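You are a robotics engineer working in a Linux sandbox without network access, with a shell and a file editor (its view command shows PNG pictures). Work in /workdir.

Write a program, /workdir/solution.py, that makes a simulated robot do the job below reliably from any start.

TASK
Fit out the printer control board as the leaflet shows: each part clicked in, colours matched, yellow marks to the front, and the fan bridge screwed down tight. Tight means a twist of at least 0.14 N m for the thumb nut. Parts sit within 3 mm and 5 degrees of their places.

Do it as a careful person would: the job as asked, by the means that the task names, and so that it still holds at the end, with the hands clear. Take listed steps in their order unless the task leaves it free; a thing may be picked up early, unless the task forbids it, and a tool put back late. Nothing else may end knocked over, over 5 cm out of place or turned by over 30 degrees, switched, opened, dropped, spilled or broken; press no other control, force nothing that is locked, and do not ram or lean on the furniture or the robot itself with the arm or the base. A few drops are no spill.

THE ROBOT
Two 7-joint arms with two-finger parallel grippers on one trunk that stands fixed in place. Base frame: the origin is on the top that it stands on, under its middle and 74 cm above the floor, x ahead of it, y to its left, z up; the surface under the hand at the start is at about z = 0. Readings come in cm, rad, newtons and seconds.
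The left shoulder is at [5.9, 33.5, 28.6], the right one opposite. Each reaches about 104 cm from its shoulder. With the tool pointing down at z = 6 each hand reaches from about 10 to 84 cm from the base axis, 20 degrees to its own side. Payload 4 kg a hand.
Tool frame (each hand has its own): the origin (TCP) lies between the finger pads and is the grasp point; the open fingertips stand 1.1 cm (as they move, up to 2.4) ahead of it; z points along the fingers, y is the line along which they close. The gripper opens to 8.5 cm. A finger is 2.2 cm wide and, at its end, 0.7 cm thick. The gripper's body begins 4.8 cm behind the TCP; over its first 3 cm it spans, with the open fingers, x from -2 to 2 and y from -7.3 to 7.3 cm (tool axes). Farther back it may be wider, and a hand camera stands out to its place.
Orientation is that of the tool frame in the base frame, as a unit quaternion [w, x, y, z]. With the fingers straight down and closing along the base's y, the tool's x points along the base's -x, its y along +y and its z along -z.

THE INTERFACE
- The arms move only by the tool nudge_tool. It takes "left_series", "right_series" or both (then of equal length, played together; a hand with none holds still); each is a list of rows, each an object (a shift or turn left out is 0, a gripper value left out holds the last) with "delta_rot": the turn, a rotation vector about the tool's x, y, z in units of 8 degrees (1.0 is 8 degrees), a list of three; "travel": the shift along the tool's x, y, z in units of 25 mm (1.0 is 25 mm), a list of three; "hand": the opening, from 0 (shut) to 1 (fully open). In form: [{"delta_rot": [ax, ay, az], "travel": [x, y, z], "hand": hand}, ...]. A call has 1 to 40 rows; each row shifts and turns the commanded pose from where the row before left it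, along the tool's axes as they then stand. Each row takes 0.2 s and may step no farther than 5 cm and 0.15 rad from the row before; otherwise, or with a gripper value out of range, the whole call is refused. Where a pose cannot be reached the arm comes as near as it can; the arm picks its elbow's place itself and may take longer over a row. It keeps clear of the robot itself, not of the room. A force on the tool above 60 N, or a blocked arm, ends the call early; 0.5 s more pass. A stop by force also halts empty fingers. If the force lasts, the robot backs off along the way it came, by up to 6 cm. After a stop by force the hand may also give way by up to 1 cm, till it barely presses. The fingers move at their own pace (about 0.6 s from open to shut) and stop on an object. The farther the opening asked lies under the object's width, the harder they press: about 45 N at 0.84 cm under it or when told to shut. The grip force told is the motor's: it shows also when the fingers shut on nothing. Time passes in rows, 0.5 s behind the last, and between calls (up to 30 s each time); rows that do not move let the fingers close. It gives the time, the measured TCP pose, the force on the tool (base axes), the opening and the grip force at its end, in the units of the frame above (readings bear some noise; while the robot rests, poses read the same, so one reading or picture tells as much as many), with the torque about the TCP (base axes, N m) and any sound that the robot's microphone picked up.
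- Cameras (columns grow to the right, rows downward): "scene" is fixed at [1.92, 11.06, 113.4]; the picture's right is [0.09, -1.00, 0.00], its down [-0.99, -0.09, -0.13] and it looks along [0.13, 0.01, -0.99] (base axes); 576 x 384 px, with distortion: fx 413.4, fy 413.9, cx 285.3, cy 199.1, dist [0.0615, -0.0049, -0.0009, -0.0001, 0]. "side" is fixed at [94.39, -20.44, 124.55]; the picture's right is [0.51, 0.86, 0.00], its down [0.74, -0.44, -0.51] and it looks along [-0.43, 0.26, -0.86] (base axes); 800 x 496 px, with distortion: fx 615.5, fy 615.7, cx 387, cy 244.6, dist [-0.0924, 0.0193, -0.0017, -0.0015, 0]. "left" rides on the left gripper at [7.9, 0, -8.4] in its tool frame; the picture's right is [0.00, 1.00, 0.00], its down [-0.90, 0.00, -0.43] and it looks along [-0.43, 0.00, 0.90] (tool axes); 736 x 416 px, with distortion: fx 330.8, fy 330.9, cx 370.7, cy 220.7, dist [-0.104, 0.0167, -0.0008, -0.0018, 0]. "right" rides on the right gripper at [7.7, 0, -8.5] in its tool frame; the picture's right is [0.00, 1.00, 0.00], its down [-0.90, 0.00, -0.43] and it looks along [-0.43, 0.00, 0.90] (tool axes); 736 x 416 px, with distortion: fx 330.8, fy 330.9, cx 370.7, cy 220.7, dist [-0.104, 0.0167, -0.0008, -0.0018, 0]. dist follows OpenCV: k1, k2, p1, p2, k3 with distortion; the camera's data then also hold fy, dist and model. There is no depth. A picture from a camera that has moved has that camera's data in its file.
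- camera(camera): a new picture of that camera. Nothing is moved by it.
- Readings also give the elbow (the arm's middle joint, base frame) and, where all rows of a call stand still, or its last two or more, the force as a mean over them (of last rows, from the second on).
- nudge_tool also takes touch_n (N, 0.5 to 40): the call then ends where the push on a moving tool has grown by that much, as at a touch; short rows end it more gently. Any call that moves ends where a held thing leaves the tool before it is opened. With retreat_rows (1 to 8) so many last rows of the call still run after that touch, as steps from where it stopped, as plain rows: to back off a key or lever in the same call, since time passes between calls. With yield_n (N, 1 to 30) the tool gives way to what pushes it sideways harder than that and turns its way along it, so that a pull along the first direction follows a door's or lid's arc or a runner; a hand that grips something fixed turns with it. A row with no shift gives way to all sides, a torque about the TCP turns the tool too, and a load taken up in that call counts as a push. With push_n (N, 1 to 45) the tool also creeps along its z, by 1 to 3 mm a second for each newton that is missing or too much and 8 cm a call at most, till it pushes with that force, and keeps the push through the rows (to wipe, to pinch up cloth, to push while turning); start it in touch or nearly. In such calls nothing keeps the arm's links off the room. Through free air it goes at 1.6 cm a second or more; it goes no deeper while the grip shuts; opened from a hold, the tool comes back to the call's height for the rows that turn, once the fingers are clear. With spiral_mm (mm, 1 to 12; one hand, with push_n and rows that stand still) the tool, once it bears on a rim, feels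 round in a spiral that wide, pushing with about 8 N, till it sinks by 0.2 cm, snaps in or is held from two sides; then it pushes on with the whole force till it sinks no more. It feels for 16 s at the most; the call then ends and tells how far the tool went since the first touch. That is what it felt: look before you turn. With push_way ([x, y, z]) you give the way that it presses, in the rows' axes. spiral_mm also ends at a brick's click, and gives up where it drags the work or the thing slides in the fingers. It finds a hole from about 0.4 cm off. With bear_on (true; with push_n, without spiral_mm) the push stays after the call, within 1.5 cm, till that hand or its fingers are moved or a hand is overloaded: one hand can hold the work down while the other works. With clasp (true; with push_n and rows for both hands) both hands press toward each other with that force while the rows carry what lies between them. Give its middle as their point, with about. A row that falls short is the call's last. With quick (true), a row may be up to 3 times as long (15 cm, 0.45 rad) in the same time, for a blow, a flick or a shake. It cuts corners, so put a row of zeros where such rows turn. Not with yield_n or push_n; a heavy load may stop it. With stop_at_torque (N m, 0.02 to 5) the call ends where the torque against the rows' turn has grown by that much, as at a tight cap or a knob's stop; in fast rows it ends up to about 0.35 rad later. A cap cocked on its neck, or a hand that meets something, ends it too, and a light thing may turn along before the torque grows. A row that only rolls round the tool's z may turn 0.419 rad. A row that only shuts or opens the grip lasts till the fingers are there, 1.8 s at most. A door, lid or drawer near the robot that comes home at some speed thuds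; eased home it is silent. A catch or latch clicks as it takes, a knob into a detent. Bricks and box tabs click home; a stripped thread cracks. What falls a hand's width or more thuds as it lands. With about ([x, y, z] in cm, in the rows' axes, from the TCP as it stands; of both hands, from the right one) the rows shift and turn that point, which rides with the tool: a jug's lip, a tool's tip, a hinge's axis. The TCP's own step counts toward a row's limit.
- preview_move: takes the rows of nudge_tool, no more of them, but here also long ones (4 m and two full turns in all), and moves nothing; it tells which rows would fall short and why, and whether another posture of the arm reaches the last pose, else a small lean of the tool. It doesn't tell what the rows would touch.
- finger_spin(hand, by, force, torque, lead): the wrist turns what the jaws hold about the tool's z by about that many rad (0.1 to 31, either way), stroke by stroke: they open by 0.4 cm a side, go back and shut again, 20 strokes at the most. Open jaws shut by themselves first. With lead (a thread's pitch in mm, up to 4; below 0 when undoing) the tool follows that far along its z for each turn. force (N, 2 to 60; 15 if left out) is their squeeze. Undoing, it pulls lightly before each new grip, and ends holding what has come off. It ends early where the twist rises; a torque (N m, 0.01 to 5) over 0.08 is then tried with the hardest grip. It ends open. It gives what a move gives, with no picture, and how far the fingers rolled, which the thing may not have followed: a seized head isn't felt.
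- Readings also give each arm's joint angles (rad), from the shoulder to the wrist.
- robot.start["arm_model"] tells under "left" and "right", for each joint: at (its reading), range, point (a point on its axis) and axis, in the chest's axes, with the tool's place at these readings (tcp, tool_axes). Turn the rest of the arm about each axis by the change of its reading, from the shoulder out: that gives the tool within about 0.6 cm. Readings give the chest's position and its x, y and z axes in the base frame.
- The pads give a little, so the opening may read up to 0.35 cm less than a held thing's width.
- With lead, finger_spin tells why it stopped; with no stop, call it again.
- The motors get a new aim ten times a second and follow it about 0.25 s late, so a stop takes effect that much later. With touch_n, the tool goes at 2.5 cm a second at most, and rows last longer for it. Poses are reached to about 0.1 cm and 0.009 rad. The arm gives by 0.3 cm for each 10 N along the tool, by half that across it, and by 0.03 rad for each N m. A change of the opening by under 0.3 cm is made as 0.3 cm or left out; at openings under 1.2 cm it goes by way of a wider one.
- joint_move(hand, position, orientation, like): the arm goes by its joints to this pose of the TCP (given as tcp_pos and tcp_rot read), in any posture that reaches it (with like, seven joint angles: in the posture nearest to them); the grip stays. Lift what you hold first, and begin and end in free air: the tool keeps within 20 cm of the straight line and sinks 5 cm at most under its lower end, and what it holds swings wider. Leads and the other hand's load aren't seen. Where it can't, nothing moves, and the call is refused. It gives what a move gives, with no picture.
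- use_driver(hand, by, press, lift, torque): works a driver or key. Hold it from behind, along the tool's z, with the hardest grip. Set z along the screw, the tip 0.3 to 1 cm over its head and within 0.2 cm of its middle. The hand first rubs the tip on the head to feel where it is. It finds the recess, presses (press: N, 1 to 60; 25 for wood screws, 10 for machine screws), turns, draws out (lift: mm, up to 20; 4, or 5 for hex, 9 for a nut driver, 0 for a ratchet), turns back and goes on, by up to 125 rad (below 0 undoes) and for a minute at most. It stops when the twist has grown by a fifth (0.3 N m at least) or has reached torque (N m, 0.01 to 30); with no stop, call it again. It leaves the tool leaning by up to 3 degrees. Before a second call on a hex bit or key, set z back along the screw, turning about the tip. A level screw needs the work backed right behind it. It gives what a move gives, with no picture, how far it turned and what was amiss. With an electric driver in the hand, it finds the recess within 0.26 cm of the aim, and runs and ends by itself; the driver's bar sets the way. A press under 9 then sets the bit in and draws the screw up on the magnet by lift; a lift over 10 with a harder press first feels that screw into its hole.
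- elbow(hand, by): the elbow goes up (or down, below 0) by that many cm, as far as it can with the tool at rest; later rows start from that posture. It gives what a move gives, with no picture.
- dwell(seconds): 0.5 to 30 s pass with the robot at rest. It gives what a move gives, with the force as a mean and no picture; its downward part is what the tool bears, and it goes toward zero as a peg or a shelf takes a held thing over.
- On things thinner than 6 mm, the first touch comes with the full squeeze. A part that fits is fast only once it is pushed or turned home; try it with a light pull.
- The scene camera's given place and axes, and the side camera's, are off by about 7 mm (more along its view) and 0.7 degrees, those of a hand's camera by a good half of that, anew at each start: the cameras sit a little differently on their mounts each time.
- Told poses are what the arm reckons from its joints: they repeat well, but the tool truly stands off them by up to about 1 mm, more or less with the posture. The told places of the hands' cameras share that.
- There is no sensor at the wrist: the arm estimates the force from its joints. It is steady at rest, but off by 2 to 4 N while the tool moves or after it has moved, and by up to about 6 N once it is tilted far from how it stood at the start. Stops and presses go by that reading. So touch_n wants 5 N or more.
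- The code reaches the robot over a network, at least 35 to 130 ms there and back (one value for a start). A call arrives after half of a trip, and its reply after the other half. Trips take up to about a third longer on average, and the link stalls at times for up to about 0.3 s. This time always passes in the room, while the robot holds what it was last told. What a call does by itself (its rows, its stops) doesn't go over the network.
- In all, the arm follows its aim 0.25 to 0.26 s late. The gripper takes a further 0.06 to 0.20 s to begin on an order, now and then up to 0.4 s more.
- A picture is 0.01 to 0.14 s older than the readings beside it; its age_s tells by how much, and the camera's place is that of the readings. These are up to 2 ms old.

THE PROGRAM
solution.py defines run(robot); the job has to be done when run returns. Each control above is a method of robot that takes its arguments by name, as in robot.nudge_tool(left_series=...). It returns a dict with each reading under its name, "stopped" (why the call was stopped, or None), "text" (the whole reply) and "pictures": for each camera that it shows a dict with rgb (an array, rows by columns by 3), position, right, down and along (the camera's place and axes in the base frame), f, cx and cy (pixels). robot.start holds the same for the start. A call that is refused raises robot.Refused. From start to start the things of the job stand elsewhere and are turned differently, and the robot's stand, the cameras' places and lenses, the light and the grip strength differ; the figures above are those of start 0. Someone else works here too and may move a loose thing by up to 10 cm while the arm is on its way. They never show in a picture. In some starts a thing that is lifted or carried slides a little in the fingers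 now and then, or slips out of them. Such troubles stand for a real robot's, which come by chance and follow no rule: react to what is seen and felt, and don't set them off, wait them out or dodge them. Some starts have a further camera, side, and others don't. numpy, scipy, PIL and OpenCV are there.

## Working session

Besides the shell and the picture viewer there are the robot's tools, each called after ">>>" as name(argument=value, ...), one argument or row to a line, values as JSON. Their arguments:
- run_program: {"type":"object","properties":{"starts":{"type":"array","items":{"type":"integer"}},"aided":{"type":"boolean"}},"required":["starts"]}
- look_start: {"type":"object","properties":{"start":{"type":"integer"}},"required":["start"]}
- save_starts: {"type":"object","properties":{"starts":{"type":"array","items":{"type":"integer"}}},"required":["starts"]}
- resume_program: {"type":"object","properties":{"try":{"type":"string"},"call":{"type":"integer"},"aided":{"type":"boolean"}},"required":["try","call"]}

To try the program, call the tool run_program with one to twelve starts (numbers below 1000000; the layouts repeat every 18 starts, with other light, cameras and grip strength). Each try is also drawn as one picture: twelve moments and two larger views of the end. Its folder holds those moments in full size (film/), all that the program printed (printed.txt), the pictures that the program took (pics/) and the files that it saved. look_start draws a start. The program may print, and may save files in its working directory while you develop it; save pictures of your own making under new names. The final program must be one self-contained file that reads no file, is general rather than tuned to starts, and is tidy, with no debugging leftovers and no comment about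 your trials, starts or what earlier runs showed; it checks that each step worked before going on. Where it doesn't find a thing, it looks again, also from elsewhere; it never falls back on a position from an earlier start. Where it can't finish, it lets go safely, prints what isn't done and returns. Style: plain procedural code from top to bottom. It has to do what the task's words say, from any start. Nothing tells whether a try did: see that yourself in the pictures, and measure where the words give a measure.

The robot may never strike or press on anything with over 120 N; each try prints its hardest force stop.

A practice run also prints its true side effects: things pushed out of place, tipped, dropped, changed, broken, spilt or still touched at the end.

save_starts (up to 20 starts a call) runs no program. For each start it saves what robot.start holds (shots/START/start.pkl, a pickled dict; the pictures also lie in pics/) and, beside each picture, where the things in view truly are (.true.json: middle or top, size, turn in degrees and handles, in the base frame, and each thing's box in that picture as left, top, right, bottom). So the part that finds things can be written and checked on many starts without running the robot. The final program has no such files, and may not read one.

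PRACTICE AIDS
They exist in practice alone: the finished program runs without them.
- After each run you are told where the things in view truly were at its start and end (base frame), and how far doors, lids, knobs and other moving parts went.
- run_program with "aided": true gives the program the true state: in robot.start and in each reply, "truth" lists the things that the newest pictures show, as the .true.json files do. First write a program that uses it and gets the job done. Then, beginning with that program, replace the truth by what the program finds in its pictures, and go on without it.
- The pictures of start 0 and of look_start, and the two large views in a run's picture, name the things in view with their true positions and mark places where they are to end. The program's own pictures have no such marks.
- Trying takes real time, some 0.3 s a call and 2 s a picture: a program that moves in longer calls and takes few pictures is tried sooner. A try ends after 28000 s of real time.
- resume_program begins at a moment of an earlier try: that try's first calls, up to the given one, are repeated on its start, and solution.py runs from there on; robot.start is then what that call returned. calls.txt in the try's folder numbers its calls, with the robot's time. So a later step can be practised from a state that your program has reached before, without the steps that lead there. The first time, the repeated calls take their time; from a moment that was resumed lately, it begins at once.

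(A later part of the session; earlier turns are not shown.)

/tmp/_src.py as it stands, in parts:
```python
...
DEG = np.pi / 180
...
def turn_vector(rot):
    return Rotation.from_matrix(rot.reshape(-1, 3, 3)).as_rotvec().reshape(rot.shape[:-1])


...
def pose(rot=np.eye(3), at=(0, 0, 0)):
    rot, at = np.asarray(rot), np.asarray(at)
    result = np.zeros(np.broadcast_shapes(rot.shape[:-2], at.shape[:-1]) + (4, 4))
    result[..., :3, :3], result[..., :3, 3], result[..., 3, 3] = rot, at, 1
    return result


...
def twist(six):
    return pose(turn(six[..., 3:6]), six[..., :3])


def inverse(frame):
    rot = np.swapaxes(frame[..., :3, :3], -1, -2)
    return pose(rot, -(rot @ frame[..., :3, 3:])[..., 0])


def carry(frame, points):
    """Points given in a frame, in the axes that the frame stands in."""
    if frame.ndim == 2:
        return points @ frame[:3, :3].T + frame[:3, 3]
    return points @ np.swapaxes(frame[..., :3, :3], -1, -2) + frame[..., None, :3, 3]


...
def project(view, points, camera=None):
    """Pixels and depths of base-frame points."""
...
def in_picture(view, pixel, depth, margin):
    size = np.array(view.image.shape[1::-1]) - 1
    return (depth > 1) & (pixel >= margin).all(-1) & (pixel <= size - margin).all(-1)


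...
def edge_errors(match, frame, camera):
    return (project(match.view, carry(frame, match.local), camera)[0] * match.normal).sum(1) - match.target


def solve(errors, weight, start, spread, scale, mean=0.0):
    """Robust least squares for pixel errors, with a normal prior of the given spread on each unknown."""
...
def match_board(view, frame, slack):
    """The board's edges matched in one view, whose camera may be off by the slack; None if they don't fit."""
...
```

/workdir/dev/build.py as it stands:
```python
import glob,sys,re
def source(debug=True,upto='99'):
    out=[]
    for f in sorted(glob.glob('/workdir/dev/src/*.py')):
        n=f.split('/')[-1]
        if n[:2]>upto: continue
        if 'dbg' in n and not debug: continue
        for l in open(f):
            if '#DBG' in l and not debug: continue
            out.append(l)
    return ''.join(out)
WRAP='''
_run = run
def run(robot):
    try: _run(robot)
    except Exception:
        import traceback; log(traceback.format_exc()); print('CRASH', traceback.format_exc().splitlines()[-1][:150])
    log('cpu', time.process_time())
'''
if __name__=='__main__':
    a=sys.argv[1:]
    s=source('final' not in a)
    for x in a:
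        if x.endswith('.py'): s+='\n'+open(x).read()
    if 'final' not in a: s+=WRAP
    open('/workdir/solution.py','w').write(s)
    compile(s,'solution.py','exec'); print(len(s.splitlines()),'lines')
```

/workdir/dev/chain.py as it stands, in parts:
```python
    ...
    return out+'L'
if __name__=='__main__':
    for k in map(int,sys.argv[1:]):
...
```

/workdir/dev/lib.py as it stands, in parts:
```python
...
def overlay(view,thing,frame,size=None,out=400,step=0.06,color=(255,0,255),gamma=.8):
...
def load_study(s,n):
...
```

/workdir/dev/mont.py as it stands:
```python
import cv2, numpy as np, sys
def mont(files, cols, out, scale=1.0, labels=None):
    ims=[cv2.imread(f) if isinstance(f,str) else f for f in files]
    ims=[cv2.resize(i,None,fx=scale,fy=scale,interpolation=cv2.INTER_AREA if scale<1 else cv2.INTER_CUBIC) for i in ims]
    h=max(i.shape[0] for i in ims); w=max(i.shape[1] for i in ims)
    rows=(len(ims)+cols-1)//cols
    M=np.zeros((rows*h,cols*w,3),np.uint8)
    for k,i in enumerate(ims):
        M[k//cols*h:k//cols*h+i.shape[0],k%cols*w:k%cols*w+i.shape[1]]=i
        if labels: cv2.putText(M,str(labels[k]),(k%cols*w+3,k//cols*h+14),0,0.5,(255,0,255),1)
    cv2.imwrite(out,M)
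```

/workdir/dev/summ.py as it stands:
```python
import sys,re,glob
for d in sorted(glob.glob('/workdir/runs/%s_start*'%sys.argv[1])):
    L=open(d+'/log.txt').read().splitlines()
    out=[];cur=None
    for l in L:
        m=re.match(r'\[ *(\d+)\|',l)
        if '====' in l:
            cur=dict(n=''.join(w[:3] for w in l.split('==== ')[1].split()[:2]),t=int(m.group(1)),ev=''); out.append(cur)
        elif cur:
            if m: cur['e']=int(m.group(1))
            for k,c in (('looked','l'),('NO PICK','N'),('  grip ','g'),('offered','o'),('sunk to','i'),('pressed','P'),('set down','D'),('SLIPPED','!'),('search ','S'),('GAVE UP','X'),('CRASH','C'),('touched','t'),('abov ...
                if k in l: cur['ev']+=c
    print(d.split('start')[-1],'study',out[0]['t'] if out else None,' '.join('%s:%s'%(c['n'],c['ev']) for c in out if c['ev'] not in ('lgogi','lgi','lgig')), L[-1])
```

View /workdir/viz/cal4.png

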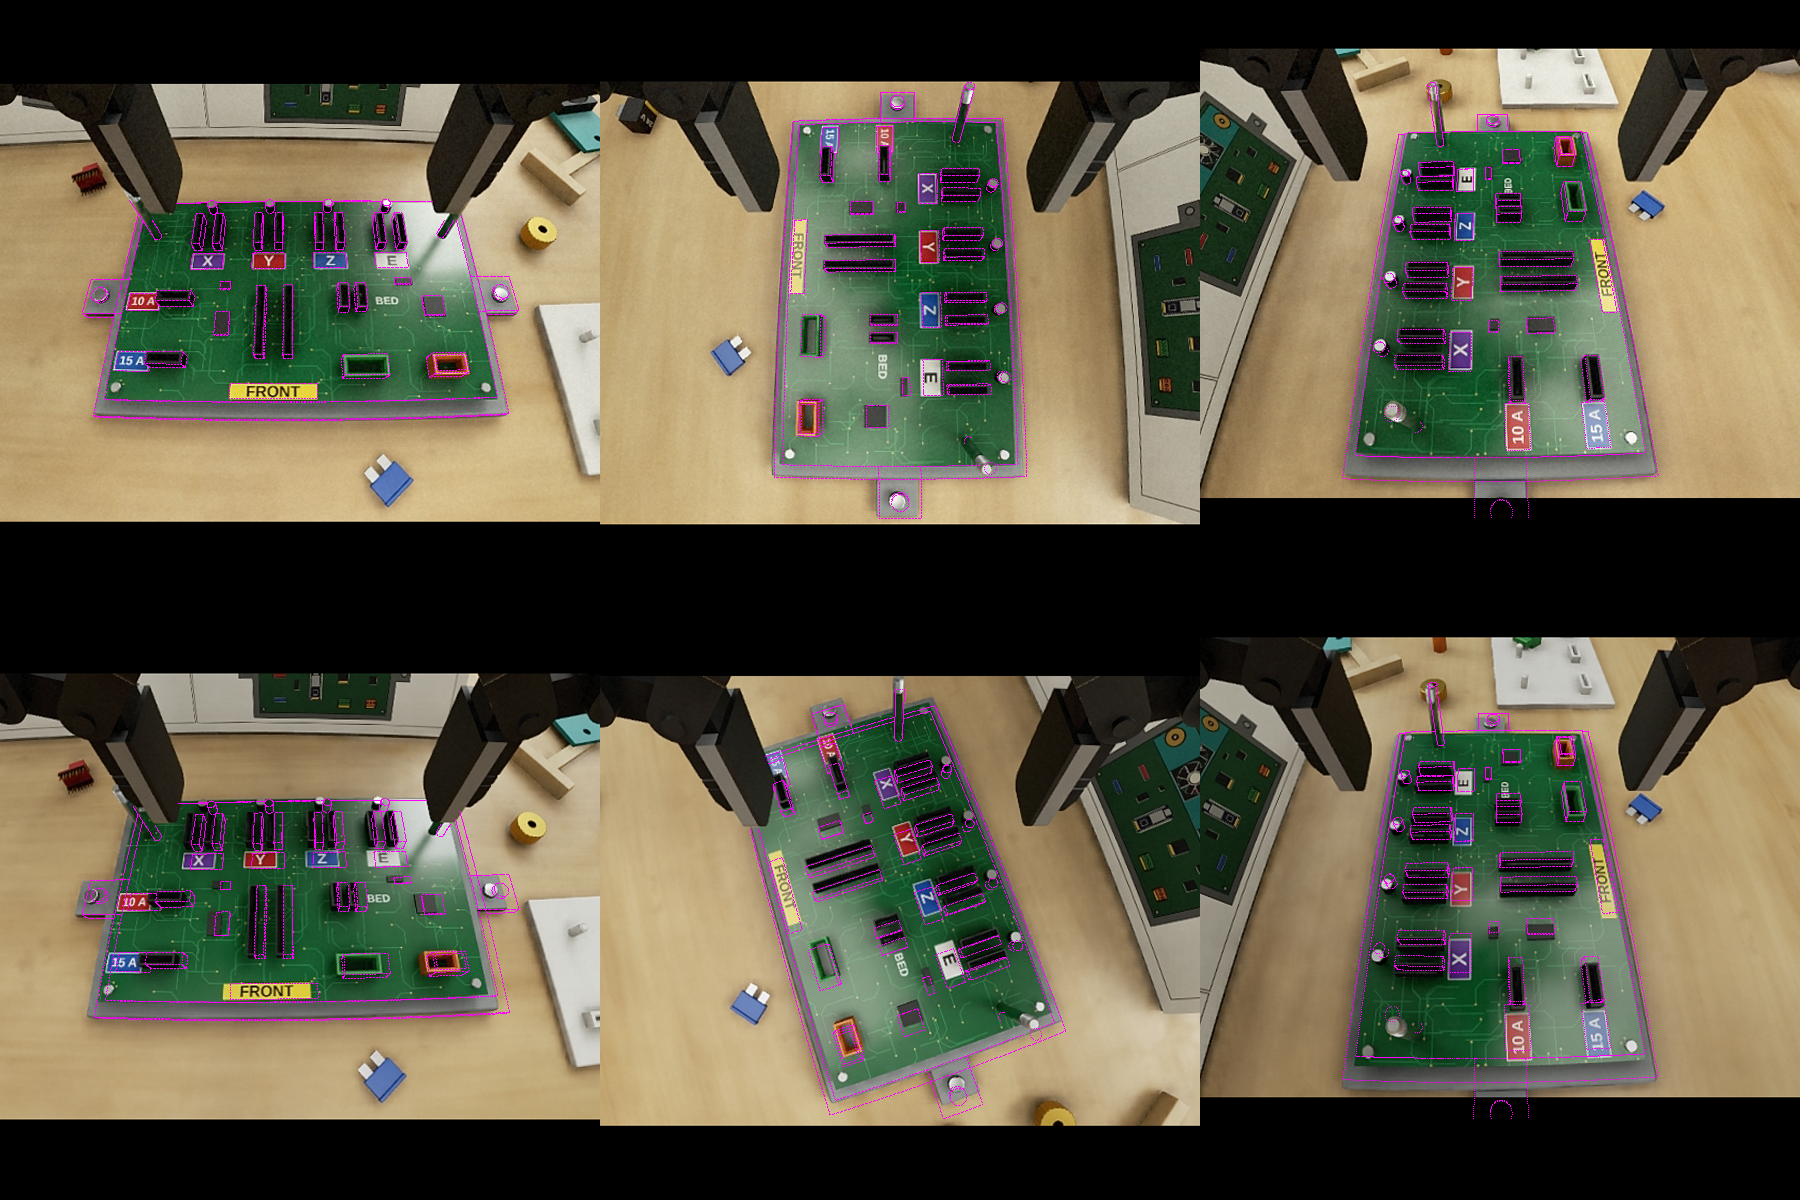

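```bash
cd /workdir/dev; export OMP_NUM_THREADS=1; cat > cal5.py <<'EOF'
from lib import *
def matches_of(s,n):
    p='/tmp/calm_%s_%d.pkl'%(n,s)
    cell,V=load_study(s,n)
    V=V[:[k for k,v in enumerate(V) if v.tag=='board'][-1]+1]
    board=cell.board; m0=[h.mount.copy() for h in cell.hands]
    for h in cell.hands: h.mount[:]=0
    showing=[v for v in V if in_picture(v,*project(v,board[:3,3]),0)]
    B=[m for m in (match_board(v,board,0.7) for v in showing) if m]
    F=[m for m in map(match_fingers,V[::2]) if m]
    return cell,board,B,F,m0
def cal(board,B,F,sp):
    names=['left','right']
    def errors(value):
        frame=board@twist(value[12:18])
        out=[]
        for k,m in enumerate(B+F):
            h=names.index(m.view.hand)
            fr=pose(at=-value[18+3*h:][:3])@frame if k<len(B) else m.view.tool
            out.append(edge_errors(m,fr,m.view.told@twist(value[6*h:][:6])))
        return np.concatenate(out)
    value=np.zeros(24)
    spread=np.r_[np.tile([0.5,0.5,0.5,0.01,0.01,0.01],2),2,2,0.004,1e-5,1e-5,0.1,np.full(6,sp)]
    weight=0.2*np.concatenate([m.weight for m in B+F])
    for scale in (10,3,1.2): value=solve(errors,weight,value,spread,scale)
    e=np.abs(errors(value)); i=np.cumsum([0]+[len(m.weight) for m in B+F])
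    return value,[round(float(np.median(e[a:b])),1) for a,b in zip(i,i[1:])]
if __name__=='__main__':
  for a in sys.argv[1:]:
    n,s=a.split('_'); s=int(s)
    cell,board,B,F,m0=matches_of(s,n)
    for sp in (1e-4,0.1):
        v,r=cal(board,B,F,sp)
        print(s,sp,v[:3].round(2),(v[3:6]/DEG).round(2),v[6:9].round(2),(v[9:12]/DEG).round(2),'off',v[18:21].round(2),v[21:].round(2),'res',np.mean(r[:len(B)]).round(2),np.mean(r[len(B):]).round(2), r if s==123 else '')
EOF
PYTHONPATH=.:$PYTHONPATH python3 cal5.py 019_123 019_119 019_120 019_121 019_122 019_124 019_125 019_127 019_128 019_129 019_130 019_132
```

```text
123 0.0001 [ 0.08 -0.34  0.34] [ 0.2   0.47 -0.16] [ 0.03 -0.22 -0.09] [-0.6   0.57  0.08] off [ 0.  0. -0.] [-0. -0. -0.] res 1.87 1.3 [0.3, 3.7, 0.4, 0.5, 3.6, 2.0, 0.4, 0.4, 0.6, 0.8, 0.9, 3.3, 5.8, 3.5, 0.7, 0.7, 0.6, 2.4, 2.3, 0.7, 0.7, 2.3]
123 0.1 [ 0.09 -0.31  0.29] [ 0.26  0.46 -0.07] [-0.07 -0.34 -0.09] [-0.7   0.71  0.37] off [ 0.08  0.21 -0.06] [-0.08 -0.21  0.15] res 0.95 2.14 [0.3, 3.3, 0.4, 2.5, 0.3, 0.8, 0.5, 1.0, 0.4, 0.3, 0.3, 1.6, 0.7, 0.9, 0.5, 0.6, 0.5, 4.9, 4.5, 0.6, 0.5, 5.0]
119 0.0001 [0.24 0.05 0.57] [-0.55  0.24 -0.29] [-0.5   0.16 -0.28] [ 0.41 -0.65 -0.27] off [-0. -0.  0.] [0. 0. 0.] res 0.68 0.81 
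119 0.1 [0.23 0.08 0.56] [-0.52  0.33 -0.3 ] [-0.51  0.14 -0.24] [ 0.38 -0.64 -0.27] off [-0.   -0.06 -0.  ] [0.   0.06 0.04] res 0.6 0.7 
120 0.0001 [-0.04 -0.05 -0.11] [ 0.23 -0.27  0.3 ] [-0.13  0.34 -0.21] [-0.06  0.45 -0.07] off [-0.  0. -0.] [ 0. -0.  0.] res 0.47 0.7 
120 0.1 [-0.05 -0.03 -0.12] [ 0.26 -0.25  0.26] [-0.14  0.36 -0.25] [-0.03  0.5  -0.1 ] off [-0.02  0.03 -0.02] [ 0.02 -0.03 -0.05] res 0.42 0.64 
121 0.0001 [0.06 0.2  0.1 ] [ 0.08 -0.45  0.08] [-0.19 -0.28 -0.51] [-0.05  0.22 -0.14] off [-0.  0. -0.] [ 0. -0.  0.] res 0.42 0.51 
121 0.1 [0.05 0.21 0.08] [ 0.09 -0.44  0.07] [-0.2  -0.27 -0.53] [-0.06  0.25 -0.16] off [-0.    0.02 -0.02] [ 0.   -0.02 -0.03] res 0.4 0.52 
122 0.0001 [-0.14  0.28  0.5 ] [-0.42  0.31  0.07] [ 0.07 -0.21  0.09] [-0.04 -0.45 -0.06] off [-0.  0. -0.] [ 0. -0.  0.] res 0.64 0.72 
122 0.1 [-0.15  0.31  0.43] [-0.39  0.34  0.07] [ 0.06 -0.2   0.05] [-0.03 -0.44 -0.06] off [ 0.    0.03 -0.08] [-0.   -0.03 -0.03] res 0.62 0.75 
124 0.0001 [ 0.18  0.22 -0.04] [0.08 0.11 0.16] [-0.09  0.49 -0.14] [ 0.07 -0.14 -0.21] off [-0. -0.  0.] [ 0.  0. -0.] res 0.45 0.86 
124 0.1 [ 0.18  0.24 -0.07] [0.11 0.11 0.16] [-0.09  0.51 -0.18] [ 0.1  -0.15 -0.22] off [-0.01 -0.01 -0.03] [ 0.01  0.01 -0.04] res 0.42 0.8 
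125 0.0001 [-0.51 -0.11  0.08] [ 0.21  0.56 -0.22] [0.05 0.25 0.48] [ 0.34  0.06 -0.23] off [ 0. -0. -0.] [-0.  0. -0.] res 0.72 0.64 
125 0.1 [-0.47 -0.1  -0.02] [ 0.18  0.51 -0.1 ] [0.05 0.29 0.43] [ 0.37  0.03 -0.21] off [ 0.04 -0.03 -0.12] [-0.04  0.03 -0.07] res 0.63 0.66 
127 0.0001 [ 0.07  0.   -0.33] [ 0.16  0.14 -0.15] [-0.33  0.    0.1 ] [ 0.09  0.32 -0.08] off [ 0.  0. -0.] [-0. -0.  0.] res 0.41 0.84 
127 0.1 [ 0.07  0.01 -0.35] [ 0.16  0.13 -0.14] [-0.33  0.01  0.09] [ 0.08  0.32 -0.08] off [ 0.01  0.   -0.03] [-0.01 -0.   -0.01] res 0.4 0.84 
128 0.0001 [-0.37 -0.23  0.36] [ 0.41  0.23 -0.09] [0.06 0.09 0.42] [0.09 0.32 0.54] off [-0.  0. -0.] [ 0. -0. -0.] res 0.52 0.82 
128 0.1 [-0.38 -0.21  0.34] [ 0.42  0.24 -0.14] [0.07 0.14 0.3 ] [0.17 0.36 0.48] off [-0.04  0.01 -0.03] [ 0.04 -0.01 -0.11] res 0.45 0.88 
129 0.0001 [-0.27  0.34  0.57] [-0.37 -0.13  0.82] [-0.43 -0.25  0.11] [0.04 0.21 0.28] off [-0.  0.  0.] [ 0. -0.  0.] res 0.8 0.8 
129 0.1 [-0.28  0.26  0.71] [-0.51 -0.15  0.68] [-0.42 -0.32  0.17] [-0.03  0.19  0.23] off [-0.05  0.02  0.16] [ 0.05 -0.02  0.07] res 0.68 1.02 
130 0.0001 [-0.2  -0.03 -0.32] [-0.12  0.65  0.12] [ 0.27 -0.6   0.29] [-0.11 -0.11 -0.38] off [ 0. -0. -0.] [-0.  0. -0.] res 0.55 1.15 
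130 0.1 [-0.18  0.03 -0.43] [-0.07  0.62  0.18] [ 0.28 -0.55  0.29] [-0.02 -0.17 -0.31] off [ 0.01 -0.05 -0.14] [-0.01  0.05  0.02] res 0.45 1.2 
132 0.0001 [-0.07 -0.31 -0.  ] [-0.19 -0.51  0.  ] [ 0.7  -0.13  0.75] [ 0.08 -0.14  0.06] off [-0.  0. -0.] [ 0. -0. -0.] res 0.4 0.76 
132 0.1 [-0.06 -0.26 -0.05] [-0.14 -0.53  0.  ] [ 0.68 -0.1   0.69] [ 0.15 -0.14 -0.04] off [-0.03  0.02 -0.07] [ 0.03 -0.02 -0.05] res 0.36 0.59 
```

```bash
cd /workdir/dev; export OMP_NUM_THREADS=1; cat > cal6.py <<'EOF'
from cal5 import *
cell,board,B,F,m0=matches_of(123,'019')
def show(t,B,F,sp):
    v,r=cal(board,B,F,sp)
    print(t,sp,v[:3].round(2),(v[3:6]/DEG).round(2),v[6:9].round(2),(v[9:12]/DEG).round(2),'board',v[12:15].round(2),'off',v[18:21].round(2),v[21:].round(2), r)
print([m.view.hand[0] for m in B],[m.view.hand[0] for m in F])
show('no fingers',B,[],.1)
show('no fingers',B,[],.3)
show('all',B,F,.3)
R=[m for m in B if m.view.hand=='right']; RF=[m for m in F if m.view.hand=='right']
show('right',R,RF,1e-4)
show('right nof',R,[],1e-4)
show('right close',R[-3:],RF,1e-4)
show('right far',R[:-3],RF,1e-4)
show('right f',R[:0],RF,1e-4)
for m in R: print(m.view.tool[:3,3].round(1),m.view.tool[:3,0].round(2),m.view.gap)
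ims=[overlay(m.view,m.view.hiders[0][0],m.view.tool,out=500) for m in RF]
cv2.imwrite('/workdir/viz/cal4.png',np.hstack(ims))
EOF
PYTHONPATH=.:$PYTHONPATH python3 cal6.py; grep -n "board seen\|offered\|before grip" ../runs/019_start123/log.txt | cut -c1-120 | head -60
```

```text
['l', 'l', 'l', 'r', 'r', 'r', 'r', 'r', 'l', 'l', 'l', 'r', 'r', 'r'] ['l', 'l', 'l', 'r', 'r', 'l', 'l', 'r']
no fingers 0.1 [ 0.07 -0.32  0.28] [ 0.23  0.48 -0.06] [-0.14 -0.29 -0.03] [-0.6   0.8   0.41] board [-0.17  0.01 -0.  ] off [ 0.09  0.2  -0.06] [-0.09 -0.2   0.14] [0.3, 3.3, 0.3, 2.5, 0.4, 0.8, 0.5, 0.9, 0.4, 0.3, 0.3, 1.5, 0.8, 0.8]
no fingers 0.3 [ 0.07 -0.32  0.27] [ 0.24  0.48 -0.06] [-0.14 -0.4   0.14] [-0.74  0.8   0.43] board [-0.16  0.01 -0.  ] off [ 0.09  0.19 -0.07] [-0.09 -0.19  0.32] [0.3, 3.3, 0.3, 2.3, 0.4, 0.8, 0.5, 0.9, 0.4, 0.3, 0.3, 1.6, 0.7, 0.9]
all 0.3 [ 0.09 -0.31  0.29] [ 0.26  0.46 -0.07] [-0.07 -0.35 -0.07] [-0.72  0.71  0.37] board [-0.18  0.01 -0.  ] off [ 0.08  0.21 -0.06] [-0.08 -0.21  0.17] [0.3, 3.3, 0.4, 2.5, 0.3, 0.8, 0.5, 1.0, 0.4, 0.3, 0.3, 1.7, 0.7, 0.9, 0.5, 0.6, 0.5, 5.3, 4.7, 0.6, 0.5, 5.4]
right 0.0001 [0. 0. 0.] [0. 0. 0.] [-0.08 -0.25 -0.24] [-0.63  0.74  0.3 ] board [-0.41  0.08 -0.  ] off [0. 0. 0.] [-0. -0.  0.] [2.9, 0.3, 1.0, 0.6, 1.1, 1.5, 0.7, 0.6, 3.3, 3.2, 3.3]
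right nof 0.0001 [0. 0. 0.] [0. 0. 0.] [-0.12 -0.23 -0.2 ] [-0.58  0.79  0.32] board [-0.4   0.08 -0.  ] off [0. 0. 0.] [-0. -0.  0.] [2.9, 0.3, 1.0, 0.6, 1.0, 1.4, 0.8, 0.6]
right close 0.0001 [0. 0. 0.] [0. 0. 0.] [ 0.08  0.11 -0.13] [ 0.36  0.28 -0.82] board [-0.41  0.05 -0.  ] off [0. 0. 0.] [-0. -0.  0.] [0.9, 0.8, 0.5, 0.7, 0.8, 0.8]
right far 0.0001 [0. 0. 0.] [0. 0. 0.] [ 0.19  0.04 -0.13] [-0.12  0.39  0.7 ] board [-0.02  0.26 -0.  ] off [0. 0. 0.] [-0. -0.  0.] [0.3, 1.6, 1.1, 0.9, 0.5, 0.7, 0.7, 0.7]
right f 0.0001 [0. 0. 0.] [0. 0. 0.] [ 0.17  0.12 -0.23] [ 0.08  0.09 -0.17] board [0. 0. 0.] off [0. 0. 0.] [0. 0. 0.] [0.6, 0.5, 0.5]
[ 34.9 -16.   31.2] [0.91 0.   0.42] 8.53
[ 10.1 -15.9  31.1] [ 0.91 -0.    0.42] 8.53
[ 18.8 -52.   31.3] [-0.9   0.    0.43] 8.53
[ 49.  -50.1  31.1] [-0.91 -0.    0.42] 8.53
[ 39.1 -36.1  31.1] [-0.91 -0.    0.42] 8.53
[34.3 -6.1 12.2] [-1.    0.01 -0.  ] 8.53
[36.1 -4.8 12.2] [-0.3  -0.92  0.26] 8.53
[35.6 -3.8 11.9] [ 0.    1.   -0.08] 8.53
33:[ 135| 477]    before grip [-0.04  0.11  0.  ] 2.76 0.71
37:[ 156| 528]    offered [-0.33  0.16  0.36] [ 0.18 -0.61 -0.13] colours 1.39 edges 0.20 [2.39 1.88 0.95 0.88 1.  ]
39:[ 171| 560]    offered [ 0.42  0.02 -0.17] [-0.17 -0.02  0.07] colours 1.72 edges 0.32 [2.91 1.94 1.   1.04 1.29]
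41:[ 180| 574]    offered [-0.47 -0.04  0.22] [ 0.28 -0.49 -0.31] colours 1.57 edges 0.23 [2.62 2.1  1.14 1.07 1.19]
43:[ 189| 597]    offered [-0.42 -0.03  0.24] [-0.03 -0.17  0.01] colours 1.23 edges 0.35 [2.46 2.32 1.16 1.03 1.38]
47:[ 216| 643]    before grip [-0.12  0.26 -0.  ] 1.99 0.90
51:[ 234| 671]    offered [ 0.17 -0.02  0.3 ] [-0.1   1.18 -0.28] colours 1.32 edges 0.19 [2.3  1.43 0.94 0.93 1.07]
54:[ 254| 701]    board seen [ 0.01 -0.11  0.01] [-0.    0.   -0.39] 0.79
68:[ 293| 752]    before grip [0.12 0.03 0.  ] 2.55 0.77
72:[ 317| 785]    offered [ 0.31 -0.21 -0.12] [-0.44  0.77 -0.27] colours 1.17 edges 0.31 [2.33 1.51 0.56 0.85 0.94]
75:[ 337| 809]    board seen [ 0.2 -0.1 -0. ] [-0.    0.    0.35] 0.75
89:[ 383| 859]    before grip [-0.09  0.21  0.  ] 1.93 0.93
93:[ 404| 885]    offered [0.4  0.11 0.16] [-0.32  1.4   0.18] colours 1.26 edges 0.18 [2.23 1.5  0.61 1.16 1.  ]
96:[ 422| 917]    offered [0.26 0.17 0.11] [-0.25  0.8   0.36] colours 1.29 edges 0.15 [2.22 1.93 0.58 1.04 0.96]
99:[ 444| 946]    board seen [ 0.02 -0.11  0.02] [-0.   -0.   -0.32] 0.76
113:[ 486|1020]    before grip [ 0.01 -0.14  0.  ] 1.80 0.99
117:[ 508|1057]    offered [ 0.34  0.02 -0.08] [-0.82  0.89 -0.04] colours 0.96 edges 0.22 [1.99 1.89 0.86 0.82 1.52]
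120:[ 530|1087]    board seen [ 0.27 -0.31  0.01] [-0.   -0.    0.63] 0.64
135:[ 573|1142]    before grip [ 0.11 -0.02  0.  ] 3.14 0.92
139:[ 596|1175]    offered [ 0.18 -0.18 -0.14] [-0.76  0.09  0.42] colours 1.77 edges 0.92 [3.85 3.24 1.31 2.01 1.57]
142:[ 616|1200]    board seen [ 0.25 -0.22  0.03] [-0.   -0.    0.67] 0.69
159:[ 667|1274]    before grip [ 0.04 -0.05  0.  ] 3.35 0.74
162:[ 684|1299]    board seen [ 0.02 -0.11  0.01] [ 0.    0.   -0.41] 0.71
176:[ 731|1375]    before grip [ 0.01 -0.14  0.  ] 1.47 0.65
179:[ 743|1394]    board seen [ 0.11 -0.08  0.01] [ 0.    0.   -0.38] 0.62
193:[ 795|1466]    before grip [0.19 0.   0.  ] 4.70 0.97
197:[ 820|1504]    offered [ 0.61 -0.75 -0.09] [0.23 0.24 0.13] colours 1.70 edges 0.66 [3.38 2.68]
203:[ 852|1552]    before grip [-0.09  0.07  0.  ] 3.98 0.97
207:[ 875|1596]    offered [ 0.04 -0.33 -0.39] [ 0.29  1.46 -0.05] colours 1.87 edges 0.72 [0.51 2.87]
209:[ 883|1611]    offered [ 0.03  0.03 -0.02] [ 0.33 -0.13 -0.06] colours 1.88 edges 0.69 [3.62 2.93]
212:[ 897|1632]    board seen [ 0.05  0.16 -0.  ] [ 0.   -0.    0.05] 0.35
228:[ 936|1685]    before grip [-0.24  0.01  0.  ] 4.33 0.97
236:[ 965|1730]    before grip [-0.11  0.06  0.  ] 4.41 0.97
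240:[ 991|1767]    offered [ 0.22 -0.43 -0.22] [ 0.16 -0.74 -0.26] colours 1.61 edges 0.73 [3.4  2.31]
242:[ 999|1779]    offered [ 0.13 -0.   -0.02] [ 0.03 -0.6   0.04] colours 1.67 edges 0.70 [3.42 2.74]
245:[1020|1803]    board seen [ 0.17 -0.05 -0.  ] [-0.    0.   -0.17] 0.44
261:[1077|1876]    before grip [ 0.22 -0.02 -0.  ] 3.60 0.66
265:[1098|1907]    offered [ 0.25 -0.27 -0.08] [-0.11 -1.86  0.34] colours 2.07 edges 0.95 [4.19 3.4  1.59 2.39 2.23]
268:[1112|1929]    board seen [ 0.08 -0.16  0.01] [-0.    0.   -0.37] 0.70
283:[1153|1980]    before grip [0.38 0.07 0.  ] 3.41 0.94
287:[1172|2012]    offered [ 0.24 -0.29 -0.23] [ 0.02 -0.12  0.21] colours 2.32 edges 0.90 [3.39 3.53 1.41 2.37 1.32]
290:[1188|2036]    board seen [ 0.08 -0.17  0.01] [-0.    0.   -0.36] 0.83
304:[1231|2093]    before grip [ 0.25  0.21 -0.  ] 2.36 0.76
307:[1248|2116]    board seen [0.19 0.18 0.  ] [0.   0.   0.38] 0.33
318:[1287|2169]    before grip [-0.24  0.1   0.  ] 1.27 0.19
321:[1310|2208]    before grip [-0.03  0.2  -0.  ] 1.29 0.16
324:[1327|2233]    before grip [ 0.04  0.04 -0.  ] 3.13 0.70
328:[1349|2268]    offered [-0.02  0.28 -0.15] [-0.12  0.32  0.07] colours 1.52 edges 0.95 [3.64 3.32]
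331:[1366|2292]    board seen [ 0.08 -0.14  0.  ] [-0.    0.   -0.35] 0.76
340:[1394|2329]    before grip [-0.05  0.1   0.  ] 3.18 0.70
343:[1414|2357]    board seen [-0.24  0.11 -0.  ] [0.   0.   0.26] 0.77
354:[1442|2397]    before grip [-0.09  0.08 -0.  ] 3.07 0.28
357:[1457|2414]    board seen [-0.3  0.2 -0. ] [0.   0.   0.57] 0.54
372:[1704|2718]    before grip [-0.22 -0.12  0.  ] 3.23 0.22
375:[1716|2732]    board seen [ 0.07 -0.26 -0.  ] [-0.   0.   0.7] 0.63Traceback (most recent call last):
  File "/workdir/dev/cal6.py", line 17, in <module>
    ims=[overlay(m.view,m.view.hiders[0][0],m.view.tool,out=500) for m in RF]
                        ~~~~~~~~~~~~~^^^
IndexError: list index out of range
```

```bash
cd /workdir/runs; for d in 019_*; do echo $d $(tail -2 $d/log.txt | cut -c1-80 | tr '\n' ' '); done; cd ../dev; python3 summ.py 019 | cut -c1-330; nproc
```

```text
019_start119 [1598|2440] END [] [1598|2440] cpu 216.28
019_start120 [1840|2715] END [] [1840|2715] cpu 244.98
019_start121 [2367|3241] END [] [2367|3241] cpu 326.09
019_start122 [1875|2966] END ['fan bridge', 'left thumb nut', 'right thumb nut'] [1875|2966] cpu 445.93
019_start123 [2276|3455] END ['right thumb nut'] [2276|3455] cpu 304.14
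019_start124 [1737|2481] END [] [1737|2481] cpu 235.90
019_start125 [1930|2765] END [] [1930|2765] cpu 269.69
019_start127 [1906|2885] END [] [1906|2885] cpu 266.52
019_start128 [1767|2574] END [] [1767|2574] cpu 219.61
019_start129 [1612|2474] END [] [1612|2474] cpu 213.48
019_start130 [1690|2496] END [] [1690|2496] cpu 226.49
019_start132 [1932|2777] END [] [1932|2777] cpu 278.01
119 study 72 purste:llSlgogiP redste:lgogiP bluste:lgogiP whiste:lgogiP rel:lgogiP promod:lgiP redfus:lgDlgogiP blufus:lgogiP orater:lgogiP greter:lgogiP [1598|2440] cpu 216.28
120 study 78 purste:lgogiP redste:lgoogiP bluste:lgogiP whiste:lgogiP rel:lgogiP promod:lgDlgiP redfus:lgogiP blufus:lgDlgogiP orater:lgog!SrrrrlSlgiP greter:lgogiP rigthu:lg!Slgig [1840|2715] cpu 244.98
121 study 158 purste:lgDlgiP redste:lgogiP bluste:lg!SlgoogiP whiste:lg!SlgogiP rel:rlgDlg!SlgogogogogDlgogiP promod:lgDlgiiDlgiP redfus:lgogiP blufus:lgiDlgDlgogiP orater:lgoogiP greter:lgoogiP lefspa:lgii rigthu:rlg!Srlgogig [2367|3241] cpu 326.09
122 study 76 purste:lgogiP redste:lgogiP bluste:lgrrrrDlgogiP whiste:lgogiP rel:lgogiP promod:lgiP redfus:lgog!SlgogiP blufus:SlgogiP orater:rlSlSrlgoogiP greter:lgDlgogiP fanbri:lg!SlNlNlNlNlNlNlNlNlNlNlNlNlNlNlNlNlNlNlNlNlNlNlNlNlNlNlNlNlNlNlNlNlNX [1875|2966] cpu 445.93
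123 study 82 purste:lgooooDlgogiP redste:lgogiP bluste:lgogogiP whiste:lgogiP rel:lgogiP promod:lgiPlgiP redfus:lgoDlgoogiP blufus:lgDlgoogiP orater:lgogiP greter:lgogiP rigspa:lllgogi rigthu:lgi!SSSSSSX [2276|3455] cpu 304.14
124 study 81 purste:lgogiP redste:lgogiP bluste:rlgogiP whiste:lgogiP rel:lgDllSlgiP promod:lgiP redfus:lgDlgogiP blufus:lgDlgogiP orater:lgogiP greter:lgogiP fanbri:lg!Slgi [1737|2481] cpu 235.90
125 study 80 purste:lgogiP redste:lgrrrrrDlgogiP bluste:llSlgogiP whiste:lgogiiP rel:lgoogiP promod:lgiP redfus:lgDlgDlgDlgDlgDlgogiP blufus:lgrogiP orater:rlgoogiP greter:lgDlgoogiP [1930|2765] cpu 269.69
127 study 82 purste:rlgogiP redste:lgogiP bluste:rlNrlNrlSlgDlgogiP whiste:lgogiP rel:lgDllSlgiP promod:lgDlgiP redfus:lgDlgogiP blufus:lgDlgogiP orater:lgogiP greter:rlgogiP lefthu:lgDlgig [1906|2885] cpu 266.52
128 study 71 purste:llSlgogiP redste:lgogiP bluste:lgogiP whiste:lgogiP rel:lgogiP promod:lgiDlgiP redfus:lgDlgogiP blufus:lgogiP orater:lgogiP greter:lgDlgogiP [1767|2574] cpu 219.61
129 study 70 purste:lgogiP redste:lgDlgogiP bluste:lgogiP whiste:lgogiP rel:rlgogiP promod:lgiP redfus:lgogiP blufus:lglgogiP orater:lgogiP greter:lgoogiP [1612|2474] cpu 213.48
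130 study 78 purste:rlgDlgogiP redste:lgogiP bluste:lgogiP whiste:lgogiP rel:lgogiP promod:lgDlgiP redfus:lgogiP blufus:lgogiP orater:lgDlgogiP greter:lgoogiP [1690|2496] cpu 226.49
132 study 82 purste:lgogiP redste:lgogiP bluste:lgogiP whiste:lgogiP rel:lgogiP promod:lg!SlNlgoogi!Slg!SlgogiP redfus:lgogiP blufus:lglSlg!SlgogiP orater:lgogiP greter:lgoogiP rigspa:rlgogi [1932|2777] cpu 278.01
2
```

```bash
cd /workdir/dev; export OMP_NUM_THREADS=1; cat > cal7.py <<'EOF'
from cal5 import *
def cal2(board,B,F,sp,fw=1.0):
    names=['left','right']
    def errors(value):
        frame=board@twist(value[12:18]); own=value[18:].reshape(-1,6)
        out=[]
        for k,m in enumerate(B+F):
            h=names.index(m.view.hand)
            fr=frame@twist(own[k]) if k<len(B) else m.view.tool
            out.append(edge_errors(m,fr,m.view.told@twist(value[6*h:][:6])))
        return np.concatenate(out)
    value=np.zeros(18+6*len(B))
    spread=np.r_[np.tile([0.5,0.5,0.5,0.01,0.01,0.01],2),2,2,0.004,1e-5,1e-5,0.1,np.tile(sp,len(B))]
    weight=0.2*np.concatenate([m.weight for m in B]+[fw*m.weight for m in F])
    for scale in (10,3,1.2): value=solve(errors,weight,value,spread,scale)
    e=np.abs(errors(value)); i=np.cumsum([0]+[len(m.weight) for m in B+F])
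    return value,[round(float(np.median(e[a:b])),1) for a,b in zip(i,i[1:])]
for a in sys.argv[1:]:
    n,s=a.split('_'); s=int(s)
    cell,board,B,F,m0=matches_of(s,n)
    v0,r=cal(board,B,F,1e-4)
    for sp,fw in (([.06,.06,.06,1e-3,1e-3,2e-3],1.0),([.06,.06,.06,1e-3,1e-3,2e-3],.15)):
        v,r=cal2(board,B,F,sp,fw)
        o=[]
        for h in (0,1):
            cam=cell.hands[h].camera
            D=cam@twist(v[6*h:][:6])@inverse(twist(v0[6*h:][:6]))@inverse(cam)
            o+=[carry(D,2*Z)-2*Z, carry(D,carry(cam,21*Z))-carry(cam,21*Z), turn_vector(D[:3,:3])/DEG]
        print(s,fw,' '.join(np.array2string(x,precision=2,suppress_small=True) for x in o),'board',(v[12:14]-v0[12:14]).round(2),'res',np.mean(r[:len(B)]).round(2),np.mean(r[len(B):]).round(2))
EOF
time PYTHONPATH=.:$PYTHONPATH python3 cal7.py 019_123 019_119 019_120 019_121 019_122 019_124 019_125 019_127 019_128 019_129 019_130 019_132
```

```text
123 1.0 [-0.01 -0.01 -0.02] [-0.01 -0.01 -0.02] [ 0.03 -0.05 -0.16] [-0.13  0.08 -0.08] [-0.06  0.07 -0.07] [0.01 0.46 0.4 ] board [-0.17  0.08] res 0.52 0.61
123 0.15 [-0.01 -0.    0.  ] [-0.02 -0.    0.  ] [ 0.03 -0.06 -0.16] [-0.09  0.04 -0.05] [-0.03  0.04 -0.04] [-0.04  0.39  0.4 ] board [-0.17  0.07] res 0.55 0.95
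119 1.0 [-0.03  0.03 -0.02] [-0.03  0.05 -0.02] [-0.14  0.   -0.05] [0.01 0.01 0.01] [0.   0.01 0.01] [ 0.02 -0.02 -0.02] board [-0.06 -0.  ] res 0.38 0.5
119 0.15 [-0.04  0.02 -0.  ] [-0.04  0.04 -0.  ] [-0.14  0.01 -0.06] [ 0.01  0.02 -0.  ] [ 0.01  0.02 -0.  ] [ 0.01 -0.02 -0.01] board [-0.06 -0.  ] res 0.38 0.6
120 1.0 [-0.    0.01 -0.  ] [ 0.    0.01 -0.  ] [-0.05  0.02  0.01] [ 0.01 -0.   -0.04] [ 0.03 -0.01 -0.04] [0.05 0.09 0.06] board [ 0.01 -0.01] res 0.31 0.65
120 0.15 [-0.01  0.    0.04] [-0.01  0.01  0.04] [-0.06  0.    0.01] [ 0. -0. -0.] [ 0.02 -0.01  0.  ] [0.03 0.08 0.05] board [ 0.01 -0.01] res 0.3 0.82
121 1.0 [-0.    0.01 -0.  ] [-0.    0.01 -0.  ] [-0.03  0.01  0.03] [-0.01  0.   -0.01] [-0.01 -0.   -0.01] [ 0.03 -0.01 -0.02] board [ 0. -0.] res 0.32 0.51
121 0.15 [-0.01  0.    0.01] [-0.01  0.01  0.01] [-0.03  0.01  0.03] [-0.01  0.    0.  ] [-0.01 -0.    0.  ] [ 0.02 -0.02 -0.02] board [ 0. -0.] res 0.32 0.55
122 1.0 [-0.04  0.01 -0.03] [-0.04  0.02 -0.03] [-0.01  0.03 -0.03] [-0.02  0.01 -0.01] [-0.01  0.02 -0.01] [-0.01  0.03 -0.01] board [-0.02  0.01] res 0.34 0.59
122 0.15 [-0.05  0.01 -0.01] [-0.05  0.01 -0.01] [-0.    0.03 -0.05] [-0.02  0.01 -0.01] [-0.01  0.01 -0.01] [-0.    0.03 -0.02] board [-0.02  0.01] res 0.33 0.69
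124 1.0 [-0.04 -0.03 -0.02] [-0.03 -0.04 -0.02] [ 0.02  0.08 -0.01] [-0.01 -0.   -0.04] [-0.01 -0.01 -0.04] [ 0.05 -0.03 -0.04] board [-0.  0.] res 0.35 0.54
124 0.15 [-0.04 -0.02  0.01] [-0.03 -0.03  0.01] [ 0.03  0.06 -0.  ] [-0.  0.  0.] [-0.01 -0.    0.  ] [ 0.03 -0.06 -0.04] board [-0.  0.] res 0.34 0.6
125 1.0 [-0.02 -0.   -0.  ] [-0.02 -0.01 -0.  ] [ 0.08 -0.    0.06] [-0.03 -0.01 -0.03] [-0.04 -0.01 -0.03] [ 0.03 -0.08 -0.09] board [-0.04  0.  ] res 0.44 0.56
125 0.15 [-0.01  0.01  0.01] [-0.01 -0.01  0.01] [ 0.08 -0.02  0.07] [-0.04 -0.   -0.  ] [-0.05 -0.   -0.  ] [ 0.01 -0.07 -0.09] board [-0.05  0.  ] res 0.43 0.65
127 1.0 [-0.07 -0.   -0.01] [-0.07 -0.   -0.01] [-0.01  0.04  0.07] [-0.05  0.03  0.01] [-0.05  0.03  0.01] [-0.01  0.   -0.02] board [-0.01  0.01] res 0.31 0.5
127 0.15 [-0.03  0.    0.01] [-0.04 -0.    0.01] [ 0.   -0.02  0.07] [-0.02  0.03  0.01] [-0.03  0.03  0.01] [-0.01 -0.02 -0.02] board [-0.01  0.  ] res 0.3 0.75
128 1.0 [-0.05 -0.01 -0.02] [-0.04 -0.02 -0.02] [ 0.05  0.06 -0.02] [ 0.   -0.01  0.01] [-0.   -0.01  0.01] [ 0.04 -0.04 -0.05] board [-0.   -0.01] res 0.32 0.56
128 0.15 [-0.04 -0.   -0.  ] [-0.03 -0.01 -0.  ] [0.04 0.04 0.01] [0.01 0.   0.02] [ 0.   -0.    0.02] [ 0.04 -0.06 -0.03] board [-0.   -0.01] res 0.31 0.68
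129 1.0 [ 0.   -0.01 -0.01] [ 0.   -0.01 -0.01] [ 0.03 -0.01 -0.07] [-0.   -0.03 -0.01] [-0.   -0.03 -0.01] [ 0.01  0.02 -0.01] board [-0.    0.02] res 0.39 0.57
129 0.15 [-0.02 -0.    0.01] [-0.02 -0.    0.01] [ 0.01  0.01 -0.05] [-0.02 -0.01  0.02] [-0.01 -0.02  0.02] [0.04 0.01 0.01] board [-0.    0.02] res 0.39 0.84
130 1.0 [-0.02 -0.02  0.03] [-0.01 -0.03  0.04] [ 0.06  0.01 -0.03] [-0.05 -0.05 -0.09] [-0.02 -0.06 -0.08] [0.03 0.16 0.02] board [0. 0.] res 0.32 0.61
130 0.15 [-0.02 -0.01  0.04] [-0.02 -0.02  0.04] [ 0.06 -0.   -0.  ] [-0.03 -0.03 -0.04] [-0.01 -0.04 -0.04] [0.02 0.13 0.04] board [-0. -0.] res 0.32 0.8
132 1.0 [-0.04  0.01 -0.03] [-0.04  0.02 -0.03] [-0.05  0.01  0.06] [ 0.   -0.01 -0.05] [ 0.   -0.01 -0.05] [-0.01  0.01 -0.03] board [-0.02 -0.01] res 0.33 0.59
132 0.15 [-0.02 -0.    0.01] [-0.03  0.    0.01] [-0.04 -0.03  0.05] [ 0.   -0.01 -0.01] [ 0.   -0.01 -0.01] [ 0.   -0.01 -0.05] board [-0.01 -0.01] res 0.32 0.75
real	3m2.495s
user	2m58.824s
sys	0m0.576s
```

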